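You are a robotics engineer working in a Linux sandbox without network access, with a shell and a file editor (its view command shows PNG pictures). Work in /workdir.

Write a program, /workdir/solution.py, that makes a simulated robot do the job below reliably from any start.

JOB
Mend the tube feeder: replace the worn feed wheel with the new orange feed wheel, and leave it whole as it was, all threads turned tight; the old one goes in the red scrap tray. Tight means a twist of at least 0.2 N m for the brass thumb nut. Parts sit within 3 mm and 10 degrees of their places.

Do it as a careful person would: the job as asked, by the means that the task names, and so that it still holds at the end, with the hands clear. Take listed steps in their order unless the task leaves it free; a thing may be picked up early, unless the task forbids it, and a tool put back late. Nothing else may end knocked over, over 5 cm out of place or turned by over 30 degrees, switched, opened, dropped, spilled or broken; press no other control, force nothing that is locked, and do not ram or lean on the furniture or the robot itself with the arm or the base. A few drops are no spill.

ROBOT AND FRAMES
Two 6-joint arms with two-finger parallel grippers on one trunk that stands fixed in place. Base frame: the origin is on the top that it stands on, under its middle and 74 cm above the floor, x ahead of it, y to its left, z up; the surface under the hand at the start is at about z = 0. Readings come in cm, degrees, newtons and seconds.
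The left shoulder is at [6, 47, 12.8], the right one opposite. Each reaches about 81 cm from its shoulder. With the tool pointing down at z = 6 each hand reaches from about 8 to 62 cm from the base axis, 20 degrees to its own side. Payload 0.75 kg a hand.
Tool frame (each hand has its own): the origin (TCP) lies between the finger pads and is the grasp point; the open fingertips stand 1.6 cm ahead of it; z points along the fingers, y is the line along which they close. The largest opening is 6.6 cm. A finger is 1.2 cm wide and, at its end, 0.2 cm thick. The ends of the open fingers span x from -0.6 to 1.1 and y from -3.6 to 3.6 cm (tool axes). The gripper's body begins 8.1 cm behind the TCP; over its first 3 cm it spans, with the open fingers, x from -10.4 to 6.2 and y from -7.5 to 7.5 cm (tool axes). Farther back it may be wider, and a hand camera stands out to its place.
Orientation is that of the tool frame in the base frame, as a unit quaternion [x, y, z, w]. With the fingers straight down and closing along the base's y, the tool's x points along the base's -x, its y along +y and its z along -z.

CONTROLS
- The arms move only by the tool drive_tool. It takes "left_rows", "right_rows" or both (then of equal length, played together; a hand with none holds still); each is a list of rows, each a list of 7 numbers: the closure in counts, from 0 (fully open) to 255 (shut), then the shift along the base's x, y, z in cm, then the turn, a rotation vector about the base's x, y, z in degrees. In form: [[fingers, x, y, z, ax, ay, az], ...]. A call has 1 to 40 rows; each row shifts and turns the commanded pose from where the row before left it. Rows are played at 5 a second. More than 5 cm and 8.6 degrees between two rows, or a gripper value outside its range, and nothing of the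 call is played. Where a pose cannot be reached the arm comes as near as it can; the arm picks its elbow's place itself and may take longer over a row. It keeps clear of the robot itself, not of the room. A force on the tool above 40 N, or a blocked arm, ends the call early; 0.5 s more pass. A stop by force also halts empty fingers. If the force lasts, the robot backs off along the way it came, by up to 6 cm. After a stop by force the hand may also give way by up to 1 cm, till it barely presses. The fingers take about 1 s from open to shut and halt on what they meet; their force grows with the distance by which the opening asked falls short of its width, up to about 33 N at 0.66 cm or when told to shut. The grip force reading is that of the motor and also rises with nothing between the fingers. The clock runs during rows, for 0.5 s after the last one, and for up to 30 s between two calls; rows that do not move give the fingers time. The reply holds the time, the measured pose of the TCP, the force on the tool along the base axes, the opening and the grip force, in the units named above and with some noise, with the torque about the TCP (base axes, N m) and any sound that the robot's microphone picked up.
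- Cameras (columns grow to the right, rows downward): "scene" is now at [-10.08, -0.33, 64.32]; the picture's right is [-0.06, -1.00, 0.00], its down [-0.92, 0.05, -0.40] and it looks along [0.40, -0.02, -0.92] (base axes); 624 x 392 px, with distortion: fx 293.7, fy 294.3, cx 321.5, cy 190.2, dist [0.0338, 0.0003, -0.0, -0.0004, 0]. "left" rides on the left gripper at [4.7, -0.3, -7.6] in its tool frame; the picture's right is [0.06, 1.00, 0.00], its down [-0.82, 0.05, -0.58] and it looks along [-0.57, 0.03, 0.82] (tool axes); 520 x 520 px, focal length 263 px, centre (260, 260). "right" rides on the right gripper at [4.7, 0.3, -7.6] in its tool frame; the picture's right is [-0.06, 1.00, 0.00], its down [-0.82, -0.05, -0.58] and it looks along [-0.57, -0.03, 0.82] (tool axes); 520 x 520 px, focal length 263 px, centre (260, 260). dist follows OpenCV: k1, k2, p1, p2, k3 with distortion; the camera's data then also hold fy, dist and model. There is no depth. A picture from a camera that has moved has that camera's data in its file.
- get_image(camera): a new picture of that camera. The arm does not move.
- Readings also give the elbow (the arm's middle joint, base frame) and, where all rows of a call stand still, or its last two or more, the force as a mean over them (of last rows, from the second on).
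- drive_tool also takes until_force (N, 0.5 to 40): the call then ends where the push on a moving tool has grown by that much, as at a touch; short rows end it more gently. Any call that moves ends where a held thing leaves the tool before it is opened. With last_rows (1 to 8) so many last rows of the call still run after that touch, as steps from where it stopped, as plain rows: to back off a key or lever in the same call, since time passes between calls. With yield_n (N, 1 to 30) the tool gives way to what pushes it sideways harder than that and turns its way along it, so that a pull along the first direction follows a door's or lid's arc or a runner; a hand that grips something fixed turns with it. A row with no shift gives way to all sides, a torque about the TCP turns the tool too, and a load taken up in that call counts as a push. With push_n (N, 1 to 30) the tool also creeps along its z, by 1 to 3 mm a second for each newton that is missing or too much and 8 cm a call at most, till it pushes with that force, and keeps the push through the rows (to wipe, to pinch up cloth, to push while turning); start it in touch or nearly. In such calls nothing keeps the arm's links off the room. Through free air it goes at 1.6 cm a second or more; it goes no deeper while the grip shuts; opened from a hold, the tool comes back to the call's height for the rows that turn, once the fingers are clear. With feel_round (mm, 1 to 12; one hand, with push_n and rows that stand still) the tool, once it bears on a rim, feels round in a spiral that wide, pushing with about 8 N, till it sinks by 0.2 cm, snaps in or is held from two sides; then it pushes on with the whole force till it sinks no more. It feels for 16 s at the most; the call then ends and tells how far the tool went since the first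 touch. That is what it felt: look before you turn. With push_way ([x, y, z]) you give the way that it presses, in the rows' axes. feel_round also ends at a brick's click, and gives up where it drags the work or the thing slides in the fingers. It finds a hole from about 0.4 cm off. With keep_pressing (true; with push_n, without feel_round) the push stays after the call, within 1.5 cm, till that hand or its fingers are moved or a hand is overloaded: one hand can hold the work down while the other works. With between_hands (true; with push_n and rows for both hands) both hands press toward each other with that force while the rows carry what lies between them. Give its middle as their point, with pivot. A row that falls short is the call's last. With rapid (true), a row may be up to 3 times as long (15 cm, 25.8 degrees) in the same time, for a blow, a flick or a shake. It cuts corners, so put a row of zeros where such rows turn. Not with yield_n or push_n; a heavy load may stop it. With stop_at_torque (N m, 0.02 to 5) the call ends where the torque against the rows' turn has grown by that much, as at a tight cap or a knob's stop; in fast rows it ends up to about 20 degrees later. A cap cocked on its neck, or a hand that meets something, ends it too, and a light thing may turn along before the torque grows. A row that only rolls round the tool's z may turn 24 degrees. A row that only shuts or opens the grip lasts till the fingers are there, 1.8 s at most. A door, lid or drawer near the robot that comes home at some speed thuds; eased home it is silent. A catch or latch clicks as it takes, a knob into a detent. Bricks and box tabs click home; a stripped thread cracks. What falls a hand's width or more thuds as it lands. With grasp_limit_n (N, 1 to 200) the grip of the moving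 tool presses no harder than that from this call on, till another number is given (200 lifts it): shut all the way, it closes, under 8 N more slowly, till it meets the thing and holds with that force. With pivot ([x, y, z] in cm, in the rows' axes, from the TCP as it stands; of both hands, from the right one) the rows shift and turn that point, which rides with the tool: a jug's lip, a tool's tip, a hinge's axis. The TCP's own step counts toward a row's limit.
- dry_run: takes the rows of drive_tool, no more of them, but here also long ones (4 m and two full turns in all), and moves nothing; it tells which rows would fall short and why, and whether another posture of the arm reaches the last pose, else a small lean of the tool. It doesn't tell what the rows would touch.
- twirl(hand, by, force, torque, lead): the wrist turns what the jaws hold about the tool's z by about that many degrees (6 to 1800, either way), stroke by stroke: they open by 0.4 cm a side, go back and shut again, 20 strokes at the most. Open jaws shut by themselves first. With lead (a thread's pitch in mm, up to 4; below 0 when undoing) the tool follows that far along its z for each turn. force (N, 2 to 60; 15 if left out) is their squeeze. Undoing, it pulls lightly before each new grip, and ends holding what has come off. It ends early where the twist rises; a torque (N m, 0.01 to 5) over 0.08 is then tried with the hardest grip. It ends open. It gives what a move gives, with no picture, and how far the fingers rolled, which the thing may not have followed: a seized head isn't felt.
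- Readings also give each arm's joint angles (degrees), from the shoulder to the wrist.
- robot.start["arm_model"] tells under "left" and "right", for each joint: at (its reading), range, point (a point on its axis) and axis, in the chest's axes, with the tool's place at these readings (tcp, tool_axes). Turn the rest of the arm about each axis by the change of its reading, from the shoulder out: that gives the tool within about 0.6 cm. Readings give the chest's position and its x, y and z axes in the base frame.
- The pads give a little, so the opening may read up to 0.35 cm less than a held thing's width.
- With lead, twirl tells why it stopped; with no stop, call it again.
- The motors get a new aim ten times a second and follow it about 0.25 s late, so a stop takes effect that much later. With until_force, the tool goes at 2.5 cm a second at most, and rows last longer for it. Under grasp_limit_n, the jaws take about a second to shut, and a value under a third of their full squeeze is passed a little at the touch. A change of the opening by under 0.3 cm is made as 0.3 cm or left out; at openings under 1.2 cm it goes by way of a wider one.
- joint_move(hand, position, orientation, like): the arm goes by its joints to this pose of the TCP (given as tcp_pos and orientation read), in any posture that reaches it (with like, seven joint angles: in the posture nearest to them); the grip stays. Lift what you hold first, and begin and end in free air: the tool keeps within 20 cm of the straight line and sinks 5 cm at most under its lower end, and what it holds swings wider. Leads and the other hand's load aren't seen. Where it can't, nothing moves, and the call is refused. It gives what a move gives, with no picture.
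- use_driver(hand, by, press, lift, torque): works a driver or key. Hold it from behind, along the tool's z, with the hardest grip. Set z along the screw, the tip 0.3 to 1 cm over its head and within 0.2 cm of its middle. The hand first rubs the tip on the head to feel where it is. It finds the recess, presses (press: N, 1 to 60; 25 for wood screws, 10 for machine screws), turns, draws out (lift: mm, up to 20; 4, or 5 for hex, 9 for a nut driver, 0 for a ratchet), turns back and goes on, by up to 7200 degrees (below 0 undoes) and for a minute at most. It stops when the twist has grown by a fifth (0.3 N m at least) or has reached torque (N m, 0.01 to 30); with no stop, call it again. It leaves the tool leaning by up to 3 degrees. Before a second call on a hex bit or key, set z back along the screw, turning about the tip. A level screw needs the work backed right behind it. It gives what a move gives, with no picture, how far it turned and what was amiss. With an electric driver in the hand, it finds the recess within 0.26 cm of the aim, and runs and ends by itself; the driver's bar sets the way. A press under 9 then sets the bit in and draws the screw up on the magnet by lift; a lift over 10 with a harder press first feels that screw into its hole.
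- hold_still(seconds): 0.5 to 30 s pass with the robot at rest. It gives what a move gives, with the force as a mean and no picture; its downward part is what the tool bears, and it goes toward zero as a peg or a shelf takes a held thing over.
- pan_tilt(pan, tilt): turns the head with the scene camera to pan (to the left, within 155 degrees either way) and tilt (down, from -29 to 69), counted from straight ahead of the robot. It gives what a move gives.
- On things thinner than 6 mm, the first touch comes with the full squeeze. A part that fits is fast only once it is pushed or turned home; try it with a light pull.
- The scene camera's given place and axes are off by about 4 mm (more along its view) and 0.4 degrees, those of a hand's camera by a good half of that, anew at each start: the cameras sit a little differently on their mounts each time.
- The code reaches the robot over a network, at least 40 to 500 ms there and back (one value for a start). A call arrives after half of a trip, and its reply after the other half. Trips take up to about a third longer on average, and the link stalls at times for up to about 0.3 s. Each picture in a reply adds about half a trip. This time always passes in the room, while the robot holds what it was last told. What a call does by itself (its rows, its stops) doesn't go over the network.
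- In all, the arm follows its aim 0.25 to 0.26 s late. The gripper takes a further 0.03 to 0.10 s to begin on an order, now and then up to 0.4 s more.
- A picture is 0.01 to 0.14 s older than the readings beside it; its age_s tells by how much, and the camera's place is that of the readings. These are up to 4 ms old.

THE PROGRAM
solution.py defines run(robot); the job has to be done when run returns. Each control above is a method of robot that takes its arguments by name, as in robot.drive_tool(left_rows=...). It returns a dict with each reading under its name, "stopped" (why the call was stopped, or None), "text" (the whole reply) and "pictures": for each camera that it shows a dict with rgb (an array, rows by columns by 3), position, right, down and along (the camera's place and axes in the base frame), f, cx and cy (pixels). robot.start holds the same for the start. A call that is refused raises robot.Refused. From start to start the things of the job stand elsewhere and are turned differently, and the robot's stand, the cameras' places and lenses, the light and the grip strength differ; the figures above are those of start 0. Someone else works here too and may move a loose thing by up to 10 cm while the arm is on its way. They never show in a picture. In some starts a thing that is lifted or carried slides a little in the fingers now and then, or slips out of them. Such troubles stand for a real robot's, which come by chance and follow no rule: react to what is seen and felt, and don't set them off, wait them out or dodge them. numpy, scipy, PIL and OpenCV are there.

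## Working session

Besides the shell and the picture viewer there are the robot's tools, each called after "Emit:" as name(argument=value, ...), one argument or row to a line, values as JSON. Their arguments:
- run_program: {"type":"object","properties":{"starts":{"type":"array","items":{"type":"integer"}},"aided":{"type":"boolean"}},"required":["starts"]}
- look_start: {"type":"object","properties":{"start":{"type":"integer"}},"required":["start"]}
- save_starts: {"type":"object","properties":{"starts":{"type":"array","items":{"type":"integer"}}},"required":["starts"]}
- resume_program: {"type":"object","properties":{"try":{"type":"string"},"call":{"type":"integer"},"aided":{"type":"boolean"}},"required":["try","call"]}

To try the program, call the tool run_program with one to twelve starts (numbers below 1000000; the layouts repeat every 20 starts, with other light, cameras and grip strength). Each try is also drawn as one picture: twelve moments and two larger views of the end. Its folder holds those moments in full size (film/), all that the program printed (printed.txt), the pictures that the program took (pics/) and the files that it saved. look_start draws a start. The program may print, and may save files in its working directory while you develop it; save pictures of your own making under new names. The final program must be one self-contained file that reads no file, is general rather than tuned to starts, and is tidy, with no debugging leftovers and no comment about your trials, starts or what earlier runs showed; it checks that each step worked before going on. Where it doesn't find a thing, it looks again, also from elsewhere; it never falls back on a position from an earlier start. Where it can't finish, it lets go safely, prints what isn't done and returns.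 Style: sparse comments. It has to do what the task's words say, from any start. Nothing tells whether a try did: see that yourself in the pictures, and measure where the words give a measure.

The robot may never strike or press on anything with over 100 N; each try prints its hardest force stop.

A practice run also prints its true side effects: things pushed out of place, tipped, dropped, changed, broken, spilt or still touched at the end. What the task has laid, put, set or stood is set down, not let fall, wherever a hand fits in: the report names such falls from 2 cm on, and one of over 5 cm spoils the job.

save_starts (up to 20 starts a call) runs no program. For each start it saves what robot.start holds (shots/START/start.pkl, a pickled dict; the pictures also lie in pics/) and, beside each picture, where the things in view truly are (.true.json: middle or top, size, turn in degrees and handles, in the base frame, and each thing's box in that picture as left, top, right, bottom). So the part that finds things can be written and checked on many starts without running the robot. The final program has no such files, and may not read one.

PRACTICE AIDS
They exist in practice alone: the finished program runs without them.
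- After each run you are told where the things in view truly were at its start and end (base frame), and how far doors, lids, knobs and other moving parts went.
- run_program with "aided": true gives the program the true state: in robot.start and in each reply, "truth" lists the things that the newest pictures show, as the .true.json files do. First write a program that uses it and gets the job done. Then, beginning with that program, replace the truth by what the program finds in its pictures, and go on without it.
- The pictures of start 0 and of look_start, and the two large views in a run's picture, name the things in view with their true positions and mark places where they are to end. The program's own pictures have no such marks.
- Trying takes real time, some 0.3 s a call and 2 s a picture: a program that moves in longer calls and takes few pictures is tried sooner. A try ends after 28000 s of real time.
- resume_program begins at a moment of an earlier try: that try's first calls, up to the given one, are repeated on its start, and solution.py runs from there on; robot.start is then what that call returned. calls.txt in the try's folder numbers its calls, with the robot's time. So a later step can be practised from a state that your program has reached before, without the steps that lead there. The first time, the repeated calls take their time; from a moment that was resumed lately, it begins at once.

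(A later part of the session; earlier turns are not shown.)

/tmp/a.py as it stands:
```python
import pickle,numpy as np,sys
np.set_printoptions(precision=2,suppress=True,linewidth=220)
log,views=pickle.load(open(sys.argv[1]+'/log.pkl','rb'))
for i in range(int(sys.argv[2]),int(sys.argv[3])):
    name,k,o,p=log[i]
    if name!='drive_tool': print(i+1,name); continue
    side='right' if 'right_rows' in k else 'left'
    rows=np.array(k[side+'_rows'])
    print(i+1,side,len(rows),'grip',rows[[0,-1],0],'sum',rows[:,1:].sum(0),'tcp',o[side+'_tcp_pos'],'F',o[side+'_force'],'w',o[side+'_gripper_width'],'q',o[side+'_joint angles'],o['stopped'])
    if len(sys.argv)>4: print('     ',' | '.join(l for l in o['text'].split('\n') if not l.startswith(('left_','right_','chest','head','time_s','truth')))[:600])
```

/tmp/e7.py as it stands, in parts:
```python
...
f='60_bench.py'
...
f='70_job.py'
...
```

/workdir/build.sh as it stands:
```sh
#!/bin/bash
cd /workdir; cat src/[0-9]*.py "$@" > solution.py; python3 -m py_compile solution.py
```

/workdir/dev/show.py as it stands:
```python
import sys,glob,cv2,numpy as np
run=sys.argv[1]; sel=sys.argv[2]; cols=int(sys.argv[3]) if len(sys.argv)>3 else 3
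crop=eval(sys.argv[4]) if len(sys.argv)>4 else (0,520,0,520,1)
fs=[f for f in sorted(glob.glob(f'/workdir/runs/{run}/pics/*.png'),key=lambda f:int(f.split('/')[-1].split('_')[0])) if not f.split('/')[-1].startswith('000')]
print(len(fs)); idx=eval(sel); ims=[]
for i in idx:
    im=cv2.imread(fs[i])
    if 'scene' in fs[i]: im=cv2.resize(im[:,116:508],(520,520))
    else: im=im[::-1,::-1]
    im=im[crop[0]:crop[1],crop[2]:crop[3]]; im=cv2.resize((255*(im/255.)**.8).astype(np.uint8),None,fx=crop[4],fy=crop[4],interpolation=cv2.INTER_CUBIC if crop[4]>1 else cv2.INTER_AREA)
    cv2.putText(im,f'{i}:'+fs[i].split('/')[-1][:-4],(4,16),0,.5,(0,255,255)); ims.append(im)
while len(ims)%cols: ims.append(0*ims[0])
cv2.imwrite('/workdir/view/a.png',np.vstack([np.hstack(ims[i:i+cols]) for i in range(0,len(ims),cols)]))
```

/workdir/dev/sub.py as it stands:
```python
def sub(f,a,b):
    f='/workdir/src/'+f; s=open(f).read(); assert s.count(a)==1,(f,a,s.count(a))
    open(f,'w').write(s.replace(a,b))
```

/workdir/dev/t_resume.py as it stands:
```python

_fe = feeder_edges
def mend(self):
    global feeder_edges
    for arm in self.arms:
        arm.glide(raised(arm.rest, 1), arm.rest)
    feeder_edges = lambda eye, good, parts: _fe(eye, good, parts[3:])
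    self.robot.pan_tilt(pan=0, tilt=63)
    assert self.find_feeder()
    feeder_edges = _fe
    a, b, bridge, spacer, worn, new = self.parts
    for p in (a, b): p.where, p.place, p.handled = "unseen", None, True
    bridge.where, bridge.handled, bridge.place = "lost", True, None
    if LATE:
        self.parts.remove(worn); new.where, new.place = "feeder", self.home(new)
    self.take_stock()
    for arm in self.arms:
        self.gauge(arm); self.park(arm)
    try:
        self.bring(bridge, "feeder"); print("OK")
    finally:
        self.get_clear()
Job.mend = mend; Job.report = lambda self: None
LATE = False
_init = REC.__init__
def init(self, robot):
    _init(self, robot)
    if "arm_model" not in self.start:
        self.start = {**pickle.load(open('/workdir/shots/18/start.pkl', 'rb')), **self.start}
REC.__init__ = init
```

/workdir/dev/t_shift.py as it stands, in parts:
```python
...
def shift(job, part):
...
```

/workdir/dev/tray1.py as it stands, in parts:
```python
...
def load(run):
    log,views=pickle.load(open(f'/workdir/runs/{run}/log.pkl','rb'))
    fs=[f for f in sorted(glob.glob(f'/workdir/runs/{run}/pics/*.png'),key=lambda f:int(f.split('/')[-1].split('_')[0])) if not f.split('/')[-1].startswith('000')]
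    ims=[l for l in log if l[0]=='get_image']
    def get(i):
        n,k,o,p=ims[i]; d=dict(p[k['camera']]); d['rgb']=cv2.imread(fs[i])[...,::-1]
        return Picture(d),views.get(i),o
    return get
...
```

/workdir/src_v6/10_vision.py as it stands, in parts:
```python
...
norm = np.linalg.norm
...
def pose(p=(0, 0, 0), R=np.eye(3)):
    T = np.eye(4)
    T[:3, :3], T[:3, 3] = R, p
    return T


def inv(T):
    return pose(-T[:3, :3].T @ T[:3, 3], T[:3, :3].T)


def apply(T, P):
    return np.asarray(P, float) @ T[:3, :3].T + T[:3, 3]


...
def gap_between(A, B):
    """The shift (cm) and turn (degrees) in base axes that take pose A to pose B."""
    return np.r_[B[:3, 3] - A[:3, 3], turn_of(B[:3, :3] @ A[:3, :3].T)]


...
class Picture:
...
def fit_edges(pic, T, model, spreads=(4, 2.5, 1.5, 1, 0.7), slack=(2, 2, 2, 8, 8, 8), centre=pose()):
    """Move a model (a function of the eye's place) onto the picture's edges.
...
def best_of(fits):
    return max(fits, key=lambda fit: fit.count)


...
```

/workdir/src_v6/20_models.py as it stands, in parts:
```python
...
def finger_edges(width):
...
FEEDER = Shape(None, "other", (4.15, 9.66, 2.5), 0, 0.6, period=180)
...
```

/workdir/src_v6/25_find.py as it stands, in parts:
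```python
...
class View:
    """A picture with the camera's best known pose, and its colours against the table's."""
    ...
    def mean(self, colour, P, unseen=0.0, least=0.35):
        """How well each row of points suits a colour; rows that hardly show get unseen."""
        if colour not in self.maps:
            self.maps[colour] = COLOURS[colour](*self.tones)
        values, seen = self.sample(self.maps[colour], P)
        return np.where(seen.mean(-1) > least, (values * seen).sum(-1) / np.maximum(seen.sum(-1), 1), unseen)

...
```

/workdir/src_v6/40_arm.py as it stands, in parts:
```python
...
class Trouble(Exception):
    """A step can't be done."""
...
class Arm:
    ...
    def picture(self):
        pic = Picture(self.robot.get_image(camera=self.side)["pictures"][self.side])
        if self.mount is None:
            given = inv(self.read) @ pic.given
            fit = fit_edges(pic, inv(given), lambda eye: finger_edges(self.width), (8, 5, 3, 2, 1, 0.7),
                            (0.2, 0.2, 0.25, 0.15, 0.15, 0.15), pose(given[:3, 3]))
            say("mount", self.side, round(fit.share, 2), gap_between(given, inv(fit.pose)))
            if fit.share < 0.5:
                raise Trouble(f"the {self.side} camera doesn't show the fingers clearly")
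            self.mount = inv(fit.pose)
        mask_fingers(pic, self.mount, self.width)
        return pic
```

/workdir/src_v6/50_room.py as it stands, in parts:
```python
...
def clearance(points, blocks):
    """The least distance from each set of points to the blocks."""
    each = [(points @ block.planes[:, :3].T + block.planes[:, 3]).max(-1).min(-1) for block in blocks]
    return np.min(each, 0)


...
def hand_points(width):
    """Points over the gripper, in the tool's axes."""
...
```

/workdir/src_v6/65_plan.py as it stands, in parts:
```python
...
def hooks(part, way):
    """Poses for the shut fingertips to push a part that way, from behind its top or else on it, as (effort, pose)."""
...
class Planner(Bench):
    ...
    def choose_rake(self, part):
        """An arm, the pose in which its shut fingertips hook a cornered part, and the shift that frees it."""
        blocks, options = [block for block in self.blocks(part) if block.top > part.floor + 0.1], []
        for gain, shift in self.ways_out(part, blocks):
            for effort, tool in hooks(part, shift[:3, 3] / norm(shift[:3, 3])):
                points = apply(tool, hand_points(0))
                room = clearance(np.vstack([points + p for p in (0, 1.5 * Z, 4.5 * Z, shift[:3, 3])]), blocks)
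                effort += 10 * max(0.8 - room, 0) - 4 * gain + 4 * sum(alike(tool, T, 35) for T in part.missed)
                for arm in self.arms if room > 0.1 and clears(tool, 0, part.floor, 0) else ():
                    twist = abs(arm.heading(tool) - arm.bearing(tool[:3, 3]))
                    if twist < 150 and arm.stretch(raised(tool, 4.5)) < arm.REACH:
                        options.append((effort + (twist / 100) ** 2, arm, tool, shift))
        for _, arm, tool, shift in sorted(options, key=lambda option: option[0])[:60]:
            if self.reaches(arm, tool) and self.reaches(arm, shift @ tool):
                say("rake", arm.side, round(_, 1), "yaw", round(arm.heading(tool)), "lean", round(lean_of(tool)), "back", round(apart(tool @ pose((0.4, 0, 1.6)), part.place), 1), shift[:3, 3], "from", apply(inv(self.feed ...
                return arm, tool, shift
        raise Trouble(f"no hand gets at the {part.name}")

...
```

```bash
cd /workdir; ls shots | wc -l; ls runs/*/log.pkl | wc -l; cat src/60_bench.py | head -120
```

```text
40
160


# ---------------------------------------------------------------- what is where

def entry(part):
    """How far over its home the part meets its pin."""
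    return part.shape.pin + part.shape.half[2] - part.home[2]


class Bench:
    """Keeps the places of the feeder, its parts and the things round it."""

    def __init__(self, robot):
        self.robot = robot
        self.arms = [Arm(robot, side) for side in ("left", "right")]
        self.feeder = self.good = self.leaflet = self.view = None
        self.head = pose()
        self.tray = Part("scrap tray", TRAY, where="unseen")
        self.parts, self.bad_spots = [], []

    def home(self, part):
        return self.feeder @ pose(part.home)

    def lying(self, *without):
        return [part for part in self.parts + [self.tray]
                if part not in without and part.where not in ("hand", "lost") and part.place is not None]

    def fixtures(self):
        blocks = robot_blocks(self.arms) + feeder_blocks(self.feeder, self.good)
        if self.leaflet is not None:
            blocks.append(Block(self.leaflet @ pose(9.5 * X), (9.7, 22), 0, 26.7, 0.506))
        return blocks

    def blocks(self, *without):
        return self.fixtures() + [block for part in self.lying(*without) for block in part.blocks()]

    def hulls(self, *without, floor=0.0):
        """All that stands higher than a floor, as it would hide things there."""
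        parts = [part for part in self.lying(*without) if part.where != "unseen"]
        hulls = [block.hull for block in self.fixtures() + (self.tray.blocks() if self.tray in parts else [])]
        hulls += [part.hull for part in parts if part is not self.tray]
        return [np.maximum(hull, (-np.inf, -np.inf, floor)) for hull in hulls if hull[:, 2].max() > floor + 0.1]

    def feeder_model(self, eye):
        return feeder_edges(eye, self.good, [p for p in self.parts if p.where in ("feeder", "pin")])

    def scene(self):
        pic = Picture(self.robot.get_image(camera="scene")["pictures"]["scene"])
        return View(pic, pic.given @ self.head)

    def find_feeder(self):
        view = self.scene()
        found, slack = view.scan(FEEDER, grid((5, 45), (-25, 25), 0.7)), (1.5, 1.5, 0.6, 0.5, 0.5, 5)
        fits = [view.fit(lambda eye: feeder_edges(eye, good, whole_feeder(good)), spun(level(T, 0), yaw), slack, MIDDLE)
                for T, yaw, good in product(found, (0, 180), (-SHAFT, SHAFT))]
        if not fits or best_of(fits).share < 0.6:
            return False
        seen = best_of(fits).pose
        self.feeder = level(seen, 0)
        view.cam = self.feeder @ inv(seen) @ view.cam
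        self.head = inv(view.pic.given) @ view.cam
        near = np.sign(apply(inv(self.feeder), view.cam[:3, 3])[0])
        rim = np.array([(near * 2.2 * np.cos(a), 2.2 * np.sin(a), z)
                        for a in np.linspace(-0.6, 0.6, 5) for z in (6.2, 6.7, 7.2)])
        redness = view.tones[0] + view.tones[2]
        orange = [view.sample(redness, apply(self.feeder, rim + y * Y))[0].mean() for y in (-SHAFT, SHAFT)]
        self.good = (-SHAFT, SHAFT)[int(np.argmax(orange))]
        say("feeder", round(best_of(fits).share, 2), self.feeder[:3, 3], round(yaw_of(self.feeder), 1), np.array(orange), self.good)
        self.parts = whole_feeder(self.good)
        for part in self.parts:
            part.place = self.home(part)
        self.parts.append(Part("new wheel", WHEEL, self.parts[-1].home, "unseen"))
        return True

    def take_stock(self):
        """Find the leaflet and the things that stand on the table in a scene picture."""
        view = self.view = self.scene()
        view.hide(block.hull for block in robot_blocks(self.arms) + feeder_blocks(self.feeder, self.good))
        fit = None if self.leaflet is None else view.fit(leaflet_edges, self.leaflet, (0.5, 0.5, 0.2, 0.5, 0.5, 1))
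        if fit is None or fit.share < 0.5:
            found = view.leaflet()
            self.leaflet = self.leaflet if found is None else found
            say("leaflet", fit and round(fit.share, 2), found is not None and (found[:3, 3], round(yaw_of(found))))
        things = [part for part in [self.tray] + self.parts if part.where in ("table", "unseen")]
        for part in things:
            part.where = "unseen"
        for radius in (1.5, 12, 100):
            for part in things:
                if part.where == "unseen" and radius >= part.shape.radii[0]:
                    view.hide(self.hulls())
                    fit = view.find(part.shape, around(places_for(part.shape), part.place, radius), part.place)
                    if fit:
                        say("stock", part.name, radius, fit.pose[:3, 3], round(yaw_of(fit.pose)))
                        part.place, part.where = part.shape.stood(fit.pose, 0), "table"
        say("stock unseen", [p.name for p in things if p.where == "unseen"])
        view.hide(self.hulls())

    def look(self, arm, wide=False):
        """A picture from the hand: finds the held part in the fingers, and the hand's own pose from the feeder."""
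        pic = arm.picture()
        if arm.part:
            self.find_held(arm, pic)
            mask_out(pic, inv(arm.mount) @ arm.part.held, arm.part.shape.hull, 3)
        guess = inv(arm.tool @ arm.mount) @ self.feeder
        starts = [guess] + (search_edges(pic, guess, self.feeder_model) if wide else [])
        fit = best_of(fit_edges(pic, T, self.feeder_model, centre=MIDDLE) for T in starts)
        seen = self.feeder @ inv(arm.mount @ fit.pose)
        gap = gap_between(arm.tool, seen)
        likely = wide or norm(gap[:3]) < 1 and norm(gap[3:]) < 3
        sure = likely and fit.count > 40 and fit.share > (0.6 if fit.count < 120 else 0.5)
        say("look", arm.side, sure, round(fit.share, 2), int(fit.count), gap, "at", seen[:3, 3] - self.feeder[:3, 3], round(arm.yaw), TRUTH())
        if sure:
            R = self.feeder[:3, :3]
            lever = np.cross(R.T, seen[:3, 3] - (self.feeder @ MIDDLE)[:3, 3]).T
            G = np.block([[R, np.radians(lever)], [0 * R, R]])
            arm.learn(seen, 2 * G @ fit.doubt @ G.T + np.diag(np.square([0.035, 0.035, 0.035, 0.18, 0.18, 0.13])))
        return View(pic, arm.tool @ arm.mount), sure

    def track(self, arm):
        for wide in (False, True):
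```

```bash
cd /workdir; cat > dev/t_mount.py <<'E'
import glob,json,sys,pickle,time,os
exec(''.join(open(f).read() for f in sorted(glob.glob('/workdir/src/[1-4]*.py'))))
np.set_printoptions(precision=2,suppress=True,linewidth=200)
def cases():
    if os.path.exists('/tmp/mc.pkl'): return pickle.load(open('/tmp/mc.pkl','rb'))
    out=[]
    for d in sorted(glob.glob('/workdir/shots/*/start.pkl')):
        s=pickle.load(open(d,'rb'))
        for side in ('left','right'): out.append((d.split('/')[-2],side,s['pictures'][side],s))
    seen=set()
    for d in sorted(glob.glob('/workdir/runs/*/log.pkl'))[::-1]:
        run=os.path.dirname(d); n=run.split('start')[-1]
        if n in seen or not n.isdigit(): continue
        try: log=pickle.load(open(d,'rb')); log=log[0] if isinstance(log,tuple) else log
        except Exception: continue
        fs={int(os.path.basename(f).split('_')[0]):f for f in glob.glob(run+'/pics/*.png')}
        fl=[fs[k] for k in sorted(fs) if k]
        last=None;i=0;got=set()
        for l in log[:40]:
            if len(l)<4: break
            if 'right_tcp_pos' in l[2]: last=l[2]
            if l[0]=='get_image':
                side=l[1]['camera']
                if side!='scene' and side not in got and last and i<len(fl) and side in fl[i]:
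                    got.add(side); seen.add(n); p=dict(l[3][side]); p['rgb']=cv2.imread(fl[i])[...,::-1]; out.append(('r'+n,side,p,last))
                i+=1
    out=[(n,side,p,{k:v for k,v in o.items() if k.startswith(side)}) for n,side,p,o in out]
    pickle.dump(out,open('/tmp/mc.pkl','wb')); return out
def one(pic,T,w,sp=(8,5,3,2,1,0.7)):
    return fit_edges(pic, inv(T), lambda eye: finger_edges(w), sp,(0.2, 0.2, 0.25, 0.15, 0.15, 0.15), pose(T[:3, 3]))
if __name__=='__main__':
    res=[]
    for n,side,p,o in cases():
        pic=Picture(p); read=pose(o[side+'_tcp_pos'],Rotation.from_quat(o[side+'_orientation']).as_matrix()); w=o[side+'_gripper_width']
        given=inv(read)@pic.given
        a=one(pic,given,w); t=time.time()
        fits=[one(pic,given@pose(s),w) for s in product((-.4,0,.4),(-.4,0,.4),(-.7,0,.7))]
        b=best_of(fits); t=time.time()-t
        ga,gb=(gap_between(given,inv(f.pose)) for f in (a,b))
        res.append((a.share,b.share,*(given[:3,:3].T@gb[:3]),norm((ga-gb)[:3])))
        if a.share<.88 or b.share<.88 or norm((ga-gb)[:3])>.06: print(n,side,round(a.share,2),round(b.share,2),ga,gb,sum(norm((inv(f.pose)-inv(b.pose))[:3,3])<.06 for f in fits),round(t,2))
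    res=np.array(res); print(len(res),res.mean(0),res.std(0),res.min(0),res.max(0))
E
python3 dev/t_mount.py
```

```text
0 left 0.65 0.89 [-0.37  0.09 -0.06 -0.03  0.03 -0.02] [-0.47  0.18  0.25 -0.15  0.05  0.15] 7 0.27
0 right 0.86 0.86 [ 0.27  0.15 -0.16  0.1   0.07 -0.12] [ 0.27  0.15 -0.16  0.1   0.07 -0.12] 15 0.28
102 right 0.72 0.96 [ 0.06 -0.13  0.08  0.04  0.04 -0.01] [ 0.4   0.15 -0.77  0.03  0.03  0.06] 9 0.26
14 left 0.86 0.86 [-0.26 -0.11  0.36  0.03  0.01 -0.09] [-0.27 -0.12  0.37 -0.01  0.04 -0.11] 12 0.26
19 left 0.8 0.8 [ 0.2   0.01 -0.17 -0.02  0.02  0.01] [ 0.2   0.02 -0.17  0.01  0.02  0.03] 10 0.27
205 left 0.83 0.83 [ 0.21 -0.02 -0.26 -0.04  0.01  0.  ] [ 0.21 -0.02 -0.26 -0.04  0.03  0.  ] 16 0.26
207 right 0.68 0.96 [ 0.28  0.15 -0.3   0.06  0.04 -0.14] [ 0.39  0.27 -0.64 -0.01  0.03  0.11] 11 0.3
6 left 0.88 0.89 [ 0.1  -0.05 -0.04  0.   -0.01 -0.1 ] [ 0.1  -0.06 -0.05 -0.02  0.01 -0.13] 15 0.3
r102 right 0.68 0.98 [ 0.3   0.04 -0.43  0.1   0.04 -0.16] [ 0.4   0.15 -0.74  0.05  0.06  0.06] 9 0.25
r1 right 0.84 0.84 [-0.08 -0.07 -0.21 -0.01  0.02 -0.05] [-0.08 -0.07 -0.21 -0.04  0.04 -0.07] 13 0.27
r65 right 0.85 0.9 [ 0.02 -0.13 -0.17 -0.13 -0.03  0.18] [ 0.01 -0.12 -0.18 -0.11 -0.01  0.27] 13 0.27
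r56 left 0.7 0.98 [ 0.4  -0.31 -0.08 -0.01  0.03  0.11] [ 0.5  -0.43 -0.39  0.06  0.04 -0.15] 8 0.25
r41 right 0.86 0.87 [ 0.07 -0.04 -0.24  0.02  0.04  0.  ] [ 0.07 -0.04 -0.25  0.04  0.06  0.02] 13 0.25
r40 left 0.61 0.97 [ 0.06  0.33  0.34  0.02  0.06 -0.18] [-0.04  0.42  0.63 -0.05  0.03 -0.05] 7 0.25
r38 right 0.86 0.88 [-0.1  -0.1   0.18 -0.07  0.04  0.16] [-0.11 -0.09  0.17 -0.06  0.06  0.21] 16 0.25
r21 right 0.84 0.84 [ 0.16  0.07 -0.48 -0.06  0.04  0.04] [ 0.16  0.07 -0.49 -0.06  0.06  0.04] 15 0.25
r33 right 0.76 0.83 [-0.05 -0.01 -0.2  -0.04  0.04  0.04] [-0.06  0.01 -0.25 -0.07  0.03  0.23] 9 0.24
238 [ 0.93  0.94  0.    0.01 -0.06  0.02] [0.05 0.03 0.15 0.14 0.3  0.08] [ 0.61  0.8  -0.4  -0.35 -0.87  0.  ] [0.99 0.99 0.41 0.45 0.71 0.96]
```

```bash
cd /workdir; python3 - <<'E'
exec(open('/workdir/dev/sub.py').read())
sub('40_arm.py','''            fit = fit_edges(pic, inv(given), lambda eye: finger_edges(self.width), (8, 5, 3, 2, 1, 0.7),
                            (0.2, 0.2, 0.25, 0.15, 0.15, 0.15), pose(given[:3, 3]))
''','''            starts = [given @ pose(shift) for shift in product((-0.4, 0, 0.4), (-0.4, 0, 0.4), (-0.7, 0, 0.7))]
            fit = best_of(fit_edges(pic, inv(T), lambda eye: finger_edges(self.width), (8, 5, 3, 2, 1, 0.7),
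                                    (0.2, 0.2, 0.25, 0.15, 0.15, 0.15), pose(T[:3, 3])) for T in starts)
''')
sub('40_arm.py','if fit.share < 0.5:\n                raise Trouble(f"the {self.side} camera','if fit.share < 0.7:\n                raise Trouble(f"the {self.side} camera')
E
grep -n "def picture" -A16 src/40_arm.py; ls runs/040_start105/pics/*.png | sed 's/.*\///' | sort -n | tr '\n' ' '
```

```text
239:    def picture(self):
240-        pic = Picture(self.robot.get_image(camera=self.side)["pictures"][self.side])
241-        if self.mount is None:
242-            given = inv(self.read) @ pic.given
243-            starts = [given @ pose(shift) for shift in product((-0.4, 0, 0.4), (-0.4, 0, 0.4), (-0.7, 0, 0.7))]
244-            fit = best_of(fit_edges(pic, inv(T), lambda eye: finger_edges(self.width), (8, 5, 3, 2, 1, 0.7),
245-                                    (0.2, 0.2, 0.25, 0.15, 0.15, 0.15), pose(T[:3, 3])) for T in starts)
246-            say("mount", self.side, round(fit.share, 2), gap_between(given, inv(fit.pose)))
247-            if fit.share < 0.7:
248-                raise Trouble(f"the {self.side} camera doesn't show the fingers clearly")
249-            self.mount = inv(fit.pose)
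250-        mask_fingers(pic, self.mount, self.width)
251-        return pic
000_left.png 000_right.png 000_scene.png 005_scene.png 006_scene.png 007_left.png 011_left.png 014_left.png 019_right.png 023_right.png 026_right.png 030_scene.png 036_left.png 039_left.png 044_left.png 116_left.png 121_left.png 123_left.png 134_left.png 138_scene.png 143_right.png 145_right.png 148_right.png 209_right.png 213_right.png 215_right.png 225_right.png 228_scene.png 233_right.png 236_right.png 239_right.png 244_right.png 251_scene.png 252_scene.png 257_right.png 261_scene.png 266_right.png 270_right.png 273_right.png 281_right.png 285_right.png 287_right.png 296_right.png 300_scene.png 305_right.png 309_right.png 312_right.png 320_right.png 324_right.png 327_right.png 336_right.png 337_right.png 341_scene.png 346_right.png 351_right.png 358_right.png 368_right.png 372_right.png 374_right.png 378_right.png 394_right.png 398_right.png 401_scene.png 406_right.png 408_right.png 410_right.png 416_right.png 420_right.png 423_right.png 431_right.png 441_right.png 445_right.png 448_scene.png 453_right.png 455_right.png 457_right.png 461_right.png 465_right.png 467_right.png 477_right.png 480_scene.png 485_right.png 491_right.png 505_scene.png 510_right.png 517_right.png 533_right.png 536_scene.png 541_right.png 548_right.png 566_right.png 569_scene.png 574_right.png 578_right.png 580_right.png 584_right.png 588_right.png 591_right.png 597_right.png 606_right.png 610_right.png 613_scene.png 618_right.png 620_right.png 625_right.png 632_right.png 636_right.png 637_right.png 641_right.png 675_right.png 699_right.png 711_right.png 714_scene.png 719_left.png 721_left.png 725_left.png 730_left.png 734_left.png 737_left.png 741_left.png 781_left.png 806_left.png 819_left.png 
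```

```bash
cd /workdir; python3 - <<'E'
import glob
fs=[f for f in sorted(glob.glob('/workdir/runs/040_start105/pics/*.png'),key=lambda f:int(f.split('/')[-1].split('_')[0])) if not f.split('/')[-1].startswith('000')]
print([(i,f.split('/')[-1][:-4]) for i,f in enumerate(fs) if 75<i<100])
E
python3 dev/show.py 040_start105 "[25,26,27,28,29,30,31,32]" 4 "(0,520,0,520,.7)"; cp view/a.png view/b.png; python3 dev/show.py 040_start105 "[76,77,78,79,80,81,82,83,84,85,86,87]" 4 "(0,520,0,520,.7)"
```

```text
[(76, '477_right'), (77, '480_scene'), (78, '485_right'), (79, '491_right'), (80, '505_scene'), (81, '510_right'), (82, '517_right'), (83, '533_right'), (84, '536_scene'), (85, '541_right'), (86, '548_right'), (87, '566_right'), (88, '569_scene'), (89, '574_right'), (90, '578_right'), (91, '580_right'), (92, '584_right'), (93, '588_right'), (94, '591_right'), (95, '597_right'), (96, '606_right'), (97, '610_right'), (98, '613_scene'), (99, '618_right')]
120
120
```

View /workdir/view/a.png

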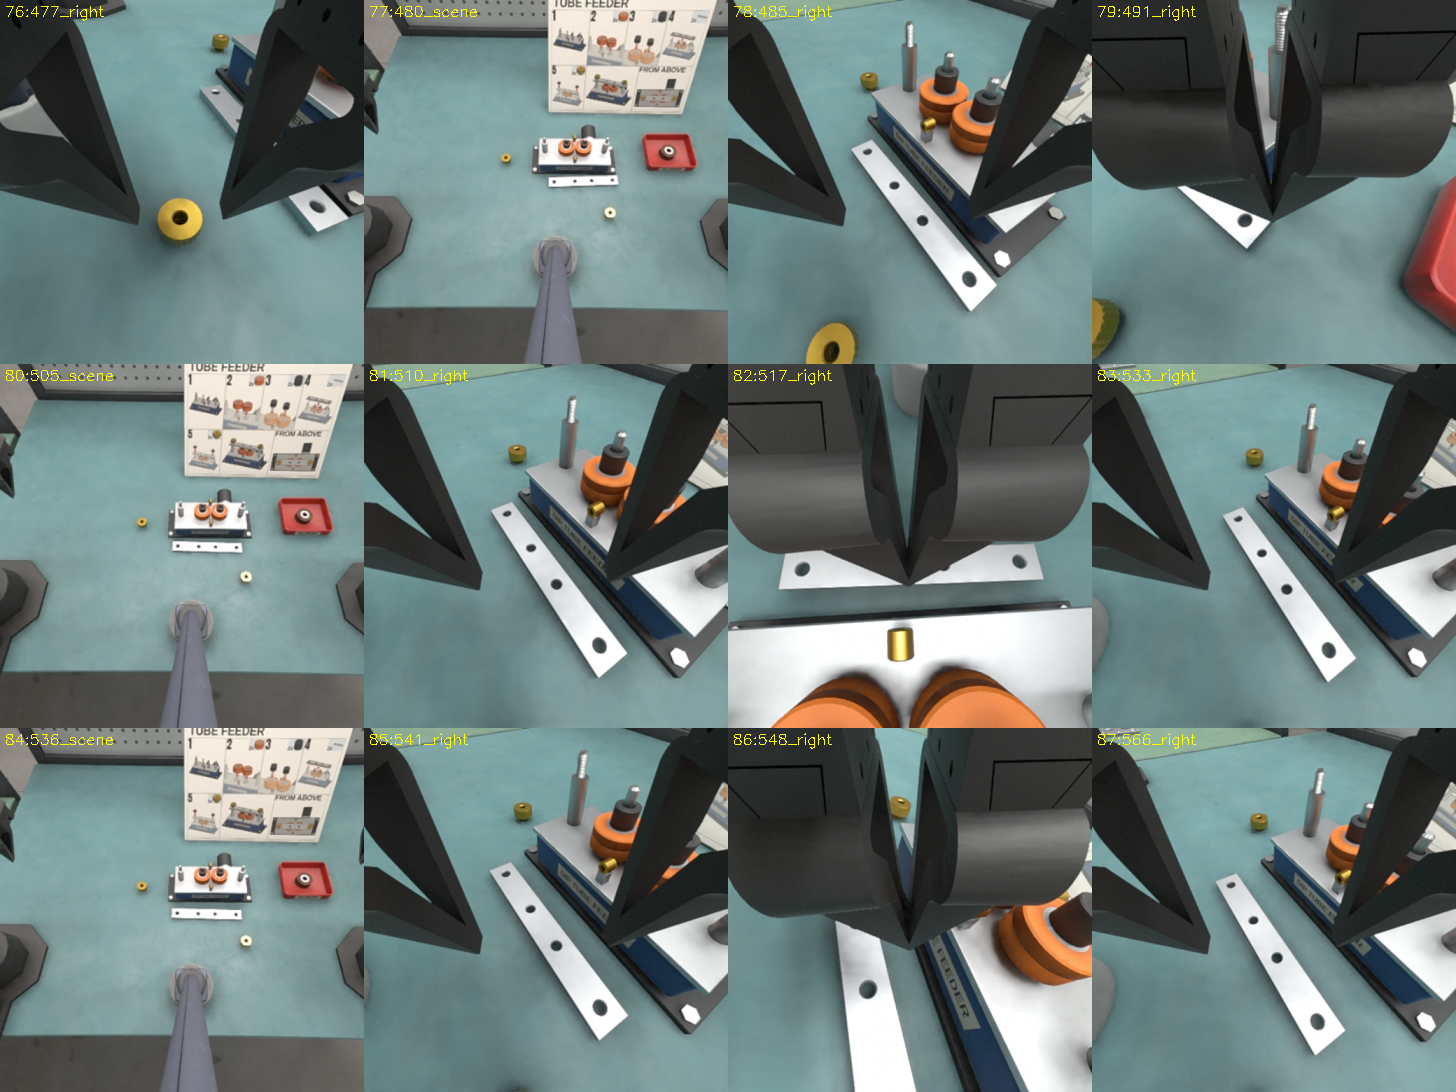

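View /workdir/view/b.png

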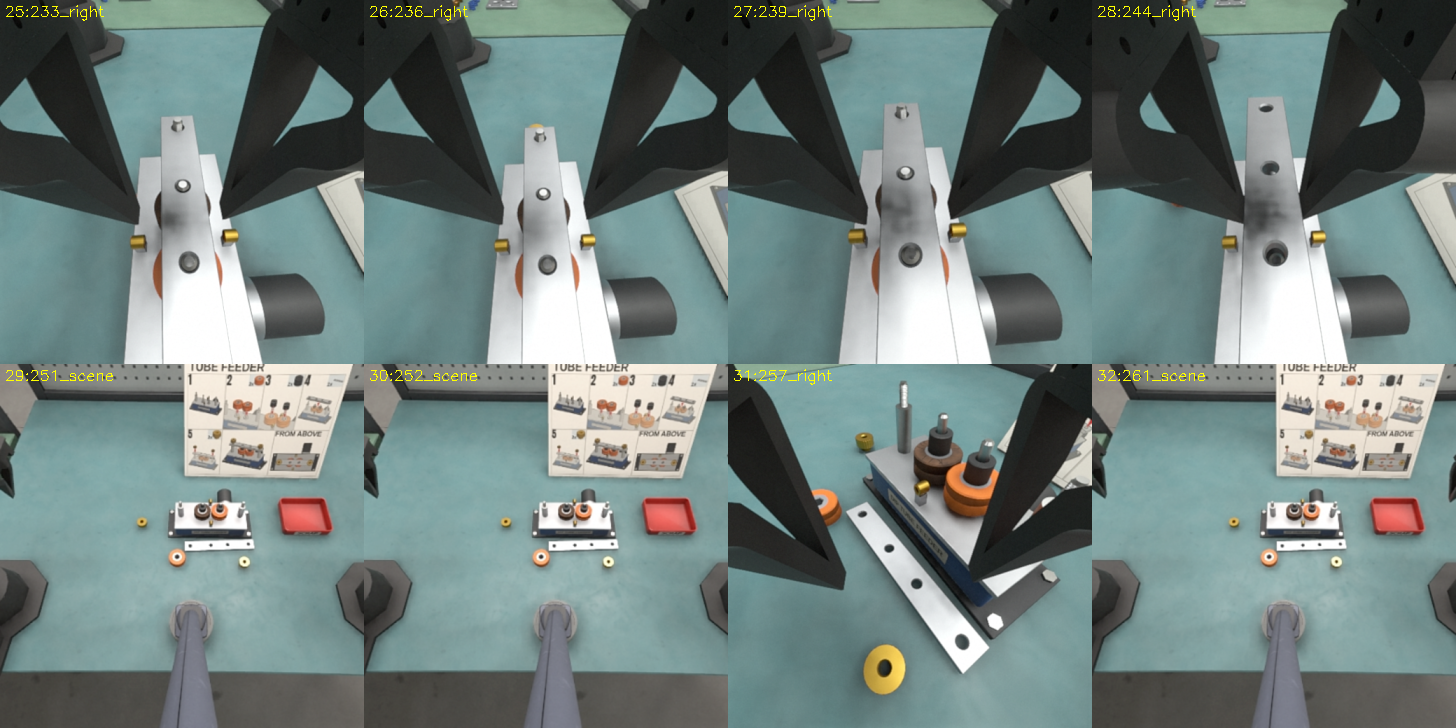

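```bash
cd /workdir; python3 - <<'E'
exec(open('/workdir/dev/sub.py').read())
sub('65_plan.py','''            for effort, tool in hooks(part, shift[:3, 3] / norm(shift[:3, 3])):
                points = apply(tool, hand_points(0))
                room = clearance(np.vstack([points + p for p in (0, 1.5 * Z, 4.5 * Z, shift[:3, 3])]), blocks)
''','''            length = norm(shift[:3, 3])
            path = [4.5 * Z, 1.5 * Z, *np.linspace(0, shift[:3, 3], int(length / 1.6) + 2)]
            for effort, tool in hooks(part, shift[:3, 3] / length):
                points = apply(tool, hand_points(0))
                room = clearance(np.vstack([points + p for p in path]), blocks)
''')
E
sed -e 's/LATE = False/LATE = True/' -e 's#shots/18/#shots/5/#' dev/t_resume.py > dev/t_resume105.py; ls shots/5; ./build.sh dev/rec.py dev/t_resume105.py; sed -n 476,482p runs/040_start105/calls.txt
```

```text
pics
start.pkl
476 768.9 s drive_tool
477 770.1 s drive_tool
478 771.2 s drive_tool
479 772.4 s drive_tool
480 773.6 s drive_tool
481 778.0 s drive_tool
482 778.5 s dry_run
```

Emit:
resume_program(
  try="040_start105",
  call=479,
)

```text
start 105: the program ran to its end; ended at 985 s after 132 calls; force stops 1, the hardest at 40 N; side effects: none; picture: runs/043_start105/film.png
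truly, at the start (base frame, cm): orange feed wheel middle [16.9, 3.9, 1.0], turned 175.0 degrees; orange feed wheel middle [28.0, -7.3, 6.6], turned -90.0 degrees; bearing bridge middle [28.0, -5.0, 9.8], turned -90.0 degrees; brass thumb nut middle [28.0, 3.0, 11.3], turned -90.0 degrees; brass thumb nut middle [28.0, -13.0, 11.3], turned -90.0 degrees; worn feed wheel middle [28.0, -2.7, 6.6], turned -90.0 degrees; scrap top [30.0, -32.0, 0.4], turned -90.0 degrees; red scrap tray middle [30.0, -32.0, 1.5], turned -90.0 degrees; leaflet middle [54.8, -18.7, 13.3], turned -91.0 degrees
truly, at the end (base frame, cm): orange feed wheel middle [28.0, -2.7, 6.6], turned 148.0 degrees; black spacer middle [28.0, -2.7, 8.4], turned -75.0 degrees; orange feed wheel middle [28.0, -7.3, 6.6], turned -90.0 degrees; black spacer middle [28.0, -7.3, 8.4], turned -91.0 degrees; bearing bridge middle [28.0, -5.0, 9.8], turned -90.0 degrees; brass thumb nut middle [27.6, 14.2, 1.0], turned 5.0 degrees; brass thumb nut middle [11.6, -13.9, 1.0], turned 33.0 degrees; worn feed wheel middle [30.1, -32.0, 1.4], turned -151.0 degrees; scrap top [30.0, -32.1, 0.4], turned -90.0 degrees; red scrap tray middle [30.0, -32.1, 1.5], turned -90.0 degrees; leaflet middle [54.8, -18.7, 13.3], turned -91.0 degrees
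OK
```

```bash
cd /workdir; cp final_v6.py solution.py; grep -n "rake\|STOPPED\|TROUBLE\|lower\|====" runs/043_start105/log.txt | cut -c1-230 | head -50; python3 /tmp/a.py runs/043_start105 38 62 | cut -c1-260
```

```text
29:[23 p7] ==== bring bridge lost -> feeder robot 818s real 37s
81:[39 p11] rake right -0.7 yaw 180 lean 15 back 1.9 [-2.    0.01  0.  ] from [-7.68  0.55  0.55]
84:[45 p12]   lower 1.05 0.93 -1.9 [-0.01 -0.08]
85:[46 p12]   lower 0.85 0.9 1.7 [0.06 0.07]
86:[47 p12]   lower 0.65 0.81 3.6 [0.08 0.09]
87:[48 p12]   lower 0.45 0.81 6.1 [0.1  0.13]
99:[54 p13] raked [-1.04  0.08 -0.02] [-2.    0.01  0.  ] 0 0
100:[54 p13] ==== bring bridge table -> feeder robot 872s real 97s
167:[80 p20]   lower 1.03 1.09 -2.3 [-0.08  0.13]
168:[81 p20]   lower 0.73 0.72 2.2 [-0.15  0.09]
169:[82 p20]   lower 0.43 0.42 1.1 [-0.13  0.08]
170:[83 p20]   lower 0.13 0.16 1.8 [-0.13  0.08]
171:[84 p20]   lower -0.17 0.13 8.4 [-0.12  0.14]
182:[88 p21] ==== bring bridge table -> feeder robot 922s real 141s
249:[119 p29]   lower 1.74 1.78 1.3 [0.04 0.21]
250:[120 p29]   lower 1.34 1.33 1.3 [-0.03  0.09]
251:[121 p29]   lower 0.94 0.96 0.8 [-0.05  0.11]
252:[122 p29]   lower 0.54 0.52 -1.3 [0.01 0.07]
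253:[123 p29]   lower 0.14 0.32 1.3 [0.04 0.13]
254:[124 p29]   lower -0.26 -0.07 3.6 [0.02 0.1 ]
255:[125 p29]   lower -0.5 -0.07 8.7 [0.02 0.1 ]
39 dry_run
40 right 2 grip [255. 255.] sum [0. 0. 0. 0. 0. 0.] tcp [18.0, -7.0, 8.82] F [0.5, 6.0, 0.2] w 0.0 q [75.0, 15.2, 0.0, 97.2, -3.8, 66.6, 15.7] None
41 dry_run
42 right 24 grip [255. 255.] sum [  2.65   3.45  -3.43 -24.65 -17.79 116.25] tcp [21.04, -3.79, 6.12] F [0.9, 1.8, 2.2] w 0.0 q [78.9, 22.3, 0.0, 94.0, -21.6, 60.9, -91.0] None
43 get_image
44 right 5 grip [255. 255.] sum [ 0.29  0.2  -2.95  0.71  0.94  0.05] tcp [20.95, -3.4, 3.19] F [0.2, 1.3, 2.3] w 0.0 q [78.7, 25.2, 0.0, 95.4, -21.5, 56.2, -90.1] None
45 right 2 grip [255. 255.] sum [ 0.11  0.13  0.71  1.36 -0.38  0.56] tcp [20.97, -3.51, 2.86] F [0.5, 6.9, -1.9] w 0.0 q [78.5, 25.1, 0.0, 96.3, -21.6, 55.0, -90.1] None
46 right 2 grip [255. 255.] sum [ 0.01  0.24 -0.84 -0.52  0.22 -0.07] tcp [21.03, -3.36, 2.84] F [0.5, -2.1, 1.7] w 0.0 q [78.5, 25.2, 0.0, 96.3, -21.8, 54.5, -90.1] None
47 right 2 grip [255. 255.] sum [-0.28  0.1  -0.21  0.15  0.06 -0.07] tcp [21.04, -3.34, 2.75] F [-0.6, -4.5, 3.6] w 0.0 q [78.5, 25.3, 0.0, 96.2, -21.9, 54.4, -89.7] None
48 right 3 grip [255. 255.] sum [ 0.06 -0.02 -0.2  -0.14 -0.02  0.34] tcp [21.06, -3.3, 2.75] F [-1.7, -5.9, 6.1] w 0.0 q [78.6, 25.4, 0.0, 96.1, -22.0, 54.5, -89.7] None
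49 right 17 grip [255. 255.] sum [-2.14 -0.    5.07  1.35 -0.28 -0.09] tcp [18.98, -3.64, 6.25] F [-0.2, 0.1, -2.9] w 0.0 q [81.2, 21.2, 0.0, 95.4, -20.8, 60.3, -89.2] None
50 dry_run
51 right 2 grip [0. 0.] sum [0. 0. 0. 0. 0. 0.] tcp [18.97, -3.57, 6.44] F [-0.1, 1.0, -2.6] w 6.6 q [81.2, 21.1, 0.0, 95.2, -20.8, 60.4, -89.3] None
52 dry_run
53 right 24 grip [0. 0.] sum [  -1.28   -4.03    2.38   28.21   13.08 -117.39] tcp [17.6, -7.05, 9.28] F [0.5, 5.6, 0.4] w 6.6 q [75.4, 13.9, 0.0, 98.1, -3.6, 65.8, 16.2] None
54 get_image
55 dry_run
56 right 22 grip [0. 0.] sum [  2.3  -28.64  15.6    1.42   0.76 -62.4 ] tcp [19.91, -35.52, 25.82] F [1.0, 2.4, 2.5] w 6.6 q [43.5, -35.5, 0.0, 115.8, -3.7, 96.8, 45.4] None
57 get_image
58 dry_run
59 right 2 grip [88. 88.] sum [0. 0. 0. 0. 0. 0.] tcp [19.86, -35.56, 25.83] F [0.5, 3.6, 3.1] w 4.29 q [43.5, -35.7, 0.0, 115.9, -3.6, 96.8, 45.5] None
60 dry_run
61 right 27 grip [88. 88.] sum [ -1.7   26.17 -20.32  13.03 -14.08  91.66] tcp [18.26, -9.59, 5.49] F [-1.0, 1.4, 3.1] w 4.29 q [69.4, 5.5, 0.0, 120.7, 8.0, 35.6, -26.4] None
62 get_image
```

```bash
cd /workdir; grep get_image runs/040_start105/calls.txt | sed -n '77,82p'; n=$(grep get_image runs/040_start105/calls.txt | sed -n '78p' | cut -d' ' -f1); sed -n "$n,$((n+28))p" runs/040_start105/calls.txt | tr '\n' ';'; ./build.sh dev/rec.py dev/t_resume105.py
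```

```text
432 693.0 s get_image
435 699.4 s get_image
440 707.5 s get_image
446 718.1 s get_image
459 738.9 s get_image
464 748.3 s get_image
435 699.4 s get_image;436 700.4 s dry_run;437 701.9 s drive_tool;438 702.3 s dry_run;439 707.3 s drive_tool;440 707.5 s get_image;441 712.6 s dry_run;442 712.9 s dry_run;443 714.9 s drive_tool;444 715.2 s dry_run;445 717.8 s drive_tool;446 718.1 s get_image;447 720.0 s drive_tool;448 721.2 s drive_tool;449 722.4 s drive_tool;450 723.6 s drive_tool;451 724.8 s drive_tool;452 725.9 s drive_tool;453 727.1 s drive_tool;454 728.3 s drive_tool;455 731.7 s drive_tool;456 733.1 s drive_tool;457 733.4 s dry_run;458 738.7 s drive_tool;459 738.9 s get_image;460 740.5 s dry_run;461 742.3 s drive_tool;462 742.6 s dry_run;463 748.0 s drive_tool;
```

Emit:
resume_program(
  try="040_start105",
  call=434,
)

```text
start 105: the program ran to its end; ended at 704 s after 4 calls; force stops 0; side effects: none; picture: runs/044_start105/film.png
truly, at the start (base frame, cm): orange feed wheel middle [16.9, 3.9, 1.0], turned 175.0 degrees; orange feed wheel middle [28.0, -7.3, 6.6], turned -90.0 degrees; bearing bridge middle [28.0, -5.0, 9.8], turned -90.0 degrees; brass thumb nut middle [28.0, 3.0, 11.3], turned -90.0 degrees; brass thumb nut middle [28.0, -13.0, 11.3], turned -90.0 degrees; worn feed wheel middle [28.0, -2.7, 6.6], turned -90.0 degrees; scrap top [30.0, -32.0, 0.4], turned -90.0 degrees; red scrap tray middle [30.0, -32.0, 1.5], turned -90.0 degrees; leaflet middle [54.8, -18.7, 13.3], turned -91.0 degrees
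truly, at the end (base frame, cm): orange feed wheel middle [28.0, -2.7, 6.6], turned 148.0 degrees; black spacer middle [28.0, -2.7, 8.4], turned -75.0 degrees; orange feed wheel middle [28.0, -7.3, 6.6], turned -90.0 degrees; black spacer middle [28.0, -7.3, 8.4], turned -91.0 degrees; bearing bridge middle [21.0, -7.6, 0.5], turned -88.0 degrees; brass thumb nut middle [27.6, 14.2, 1.0], turned 5.0 degrees; brass thumb nut middle [11.6, -13.9, 1.0], turned 33.0 degrees; worn feed wheel middle [30.1, -32.0, 1.4], turned -151.0 degrees; scrap top [30.0, -32.1, 0.4], turned -90.0 degrees; red scrap tray middle [30.0, -32.1, 1.5], turned -90.0 degrees; leaflet middle [54.8, -18.7, 13.3], turned -91.0 degrees
Stopped: .
```

```bash
cd /workdir; tail -20 runs/044_start105/log.txt | cut -c1-200; grep -n "feeder" runs/043_start105/log.txt | head -2 | cut -c1-200; ls runs/044_start105/pics
```

```text
[4 p0] Traceback (most recent call last):
  File "solution.py", line 2068, in run
    job.mend()
    ~~~~~~~~^^
  File "solution.py", line 2119, in mend
    assert self.find_feeder()
           ~~~~~~~~~~~~~~~~^^
AssertionError

[4 p0] END robot 704s real 5s
1:[4 p0] feeder 0.88 [28.51 -5.29  0.  ] -0.4 [-0.03 -0.06] -2.3
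29:[23 p7] ==== bring bridge lost -> feeder robot 818s real 37s
490_scene.json
490_scene.png
```

```bash
cd /workdir; cat >> dev/t_resume105.py <<'E'
_scan = View.scan
View.scan = lambda self, shape, *a, **k: [pose((28.4, -5.2, 0))] if shape is FEEDER else _scan(self, shape, *a, **k)
E
./build.sh dev/rec.py dev/t_resume105.py
```

```text
(no output)
```

Emit:
resume_program(
  try="040_start105",
  call=434,
)

```text
start 105: the program ran to its end; ended at 902 s after 129 calls; force stops 0; side effects: none; picture: runs/045_start105/film.png
truly, at the start (base frame, cm): orange feed wheel middle [16.9, 3.9, 1.0], turned 175.0 degrees; orange feed wheel middle [28.0, -7.3, 6.6], turned -90.0 degrees; bearing bridge middle [28.0, -5.0, 9.8], turned -90.0 degrees; brass thumb nut middle [28.0, 3.0, 11.3], turned -90.0 degrees; brass thumb nut middle [28.0, -13.0, 11.3], turned -90.0 degrees; worn feed wheel middle [28.0, -2.7, 6.6], turned -90.0 degrees; scrap top [30.0, -32.0, 0.4], turned -90.0 degrees; red scrap tray middle [30.0, -32.0, 1.5], turned -90.0 degrees; leaflet middle [54.8, -18.7, 13.3], turned -91.0 degrees
truly, at the end (base frame, cm): orange feed wheel middle [28.0, -2.7, 6.6], turned 148.0 degrees; black spacer middle [28.0, -2.7, 8.4], turned -75.0 degrees; orange feed wheel middle [28.0, -7.3, 6.6], turned -90.0 degrees; black spacer middle [28.0, -7.3, 8.4], turned -91.0 degrees; bearing bridge middle [28.0, -5.0, 9.8], turned -90.0 degrees; brass thumb nut middle [27.6, 14.2, 1.0], turned 5.0 degrees; brass thumb nut middle [11.6, -13.9, 1.0], turned 33.0 degrees; worn feed wheel middle [30.1, -32.0, 1.4], turned -151.0 degrees; scrap top [30.0, -32.1, 0.4], turned -90.0 degrees; red scrap tray middle [30.0, -32.1, 1.5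], turned -90.0 degrees; leaflet middle [54.8, -18.7, 13.3], turned -91.0 degrees
OK
```

```bash
cd /workdir; cp final_v6.py solution.py; grep -n "rake\|STOPPED\|TROUBLE\|====" runs/045_start105/log.txt | cut -c1-230 | head -50
```

```text
29:[23 p7] ==== bring bridge lost -> feeder robot 739s real 33s
81:[38 p11] rake right 2.4 yaw 90 lean 30 back 1.9 [-4.5   0.04  0.  ] from [-7.07 -2.56  0.57]
102:[57 p13] raked [-4.18  0.12  0.03] [-4.5   0.04  0.  ] 0 0
103:[57 p13] ==== bring bridge table -> feeder robot 805s real 116s
```

```bash
cd /workdir; python3 dev/final.py /workdir/final_v7.py; cp final_v7.py solution.py; python3 -m py_compile solution.py; diff final_v6.py final_v7.py; wc -l solution.py; grep -n "say(\|REC\|open(\|TRUTH\|truth" solution.py
```

```text
unused local tray_edges eye
unused local leaflet_edges eye
2036 lines; over 120: 0 over 130: 0 longest 120
997,999c997,1000
<             fit = fit_edges(pic, inv(given), lambda eye: finger_edges(self.width), (8, 5, 3, 2, 1, 0.7),
<                             (0.2, 0.2, 0.25, 0.15, 0.15, 0.15), pose(given[:3, 3]))
<             if fit.share < 0.5:
---
>             starts = [given @ pose(shift) for shift in product((-0.4, 0, 0.4), (-0.4, 0, 0.4), (-0.7, 0, 0.7))]
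>             fit = best_of(fit_edges(pic, inv(T), lambda eye: finger_edges(self.width), (8, 5, 3, 2, 1, 0.7),
>                                     (0.2, 0.2, 0.25, 0.15, 0.15, 0.15), pose(T[:3, 3])) for T in starts)
>             if fit.share < 0.7:
1493c1494,1496
<             for effort, tool in hooks(part, shift[:3, 3] / norm(shift[:3, 3])):
---
>             length = norm(shift[:3, 3])
>             path = [4.5 * Z, 1.5 * Z, *np.linspace(0, shift[:3, 3], int(length / 1.6) + 2)]
>             for effort, tool in hooks(part, shift[:3, 3] / length):
1495c1498
<                 room = clearance(np.vstack([points + p for p in (0, 1.5 * Z, 4.5 * Z, shift[:3, 3])]), blocks)
---
>                 room = clearance(np.vstack([points + p for p in path]), blocks)
2035 solution.py
```

Emit:
run_program(
  starts=[102,207],
)

```text
start 102: the program ran to its end; ended at 1079 s after 603 calls; force stops 0; side effects: none; picture: runs/046_start102/film.png
truly, at the start (base frame, cm): orange feed wheel middle [10.1, 21.9, 1.0], turned 2.0 degrees; orange feed wheel middle [13.0, -2.3, 6.6], turned -90.0 degrees; bearing bridge middle [13.0, 0.0, 9.8], turned -90.0 degrees; brass thumb nut middle [13.0, 8.0, 11.3], turned -90.0 degrees; brass thumb nut middle [13.0, -8.0, 11.3], turned -90.0 degrees; worn feed wheel middle [13.0, 2.3, 6.6], turned -90.0 degrees; scrap top [15.0, -27.0, 0.4], turned -90.0 degrees; leaflet middle [46.8, -11.6, 13.3], turned -103.0 degrees; red scrap tray middle [15.0, -27.0, 1.5], turned -90.0 degrees
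truly, at the end (base frame, cm): orange feed wheel middle [13.0, 2.3, 6.6], turned -30.0 degrees; orange feed wheel middle [13.0, -2.3, 6.6], turned -90.0 degrees; bearing bridge middle [13.0, 0.0, 9.8], turned -90.0 degrees; brass thumb nut middle [13.0, 8.0, 11.3], turned 73.0 degrees; brass thumb nut middle [13.0, -8.0, 11.3], turned 44.0 degrees; worn feed wheel middle [15.1, -26.9, 1.4], turned -120.0 degrees; scrap top [15.0, -27.0, 0.4], turned -90.0 degrees; red scrap tray middle [15.0, -27.0, 1.5], turned -90.0 degrees; leaflet middle [46.8, -11.6, 13.3], turned -103.0 degrees
The feeder is mended.

start 207: the program ran to its end; ended at 927 s after 626 calls; force stops 0; side effects: none; picture: runs/046_start207/film.png
truly, at the start (base frame, cm): orange feed wheel middle [26.3, 29.2, 1.0], turned -11.0 degrees; orange feed wheel middle [28.0, -7.3, 6.6], turned -90.0 degrees; bearing bridge middle [28.0, -5.0, 9.8], turned -90.0 degrees; brass thumb nut middle [28.0, 3.0, 11.3], turned -90.0 degrees; brass thumb nut middle [28.0, -13.0, 11.3], turned -90.0 degrees; worn feed wheel middle [28.0, -2.7, 6.6], turned -90.0 degrees; scrap top [30.0, -32.0, 0.4], turned -90.0 degrees; red scrap tray middle [30.0, -32.0, 1.5], turned -90.0 degrees; leaflet middle [63.2, -2.2, 13.3], turned -73.0 degrees
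truly, at the end (base frame, cm): orange feed wheel middle [28.0, -2.7, 6.6], turned -30.0 degrees; black spacer middle [28.0, -2.7, 8.4], turned -105.0 degrees; orange feed wheel middle [28.0, -7.3, 6.6], turned -90.0 degrees; bearing bridge middle [28.0, -5.0, 9.8], turned -90.0 degrees; brass thumb nut middle [28.0, 3.0, 11.3], turned 55.0 degrees; brass thumb nut middle [28.0, -13.0, 11.3], turned 51.0 degrees; worn feed wheel middle [29.9, -32.2, 1.4], turned -151.0 degrees; scrap top [30.0, -32.0, 0.4], turned -90.0 degrees; red scrap tray middle [30.0, -32.0, 1.5], turned -90.0 degrees
Trying the left thumb nut again: the left thumb nut isn't where it was seen.
The feeder is mended.
```

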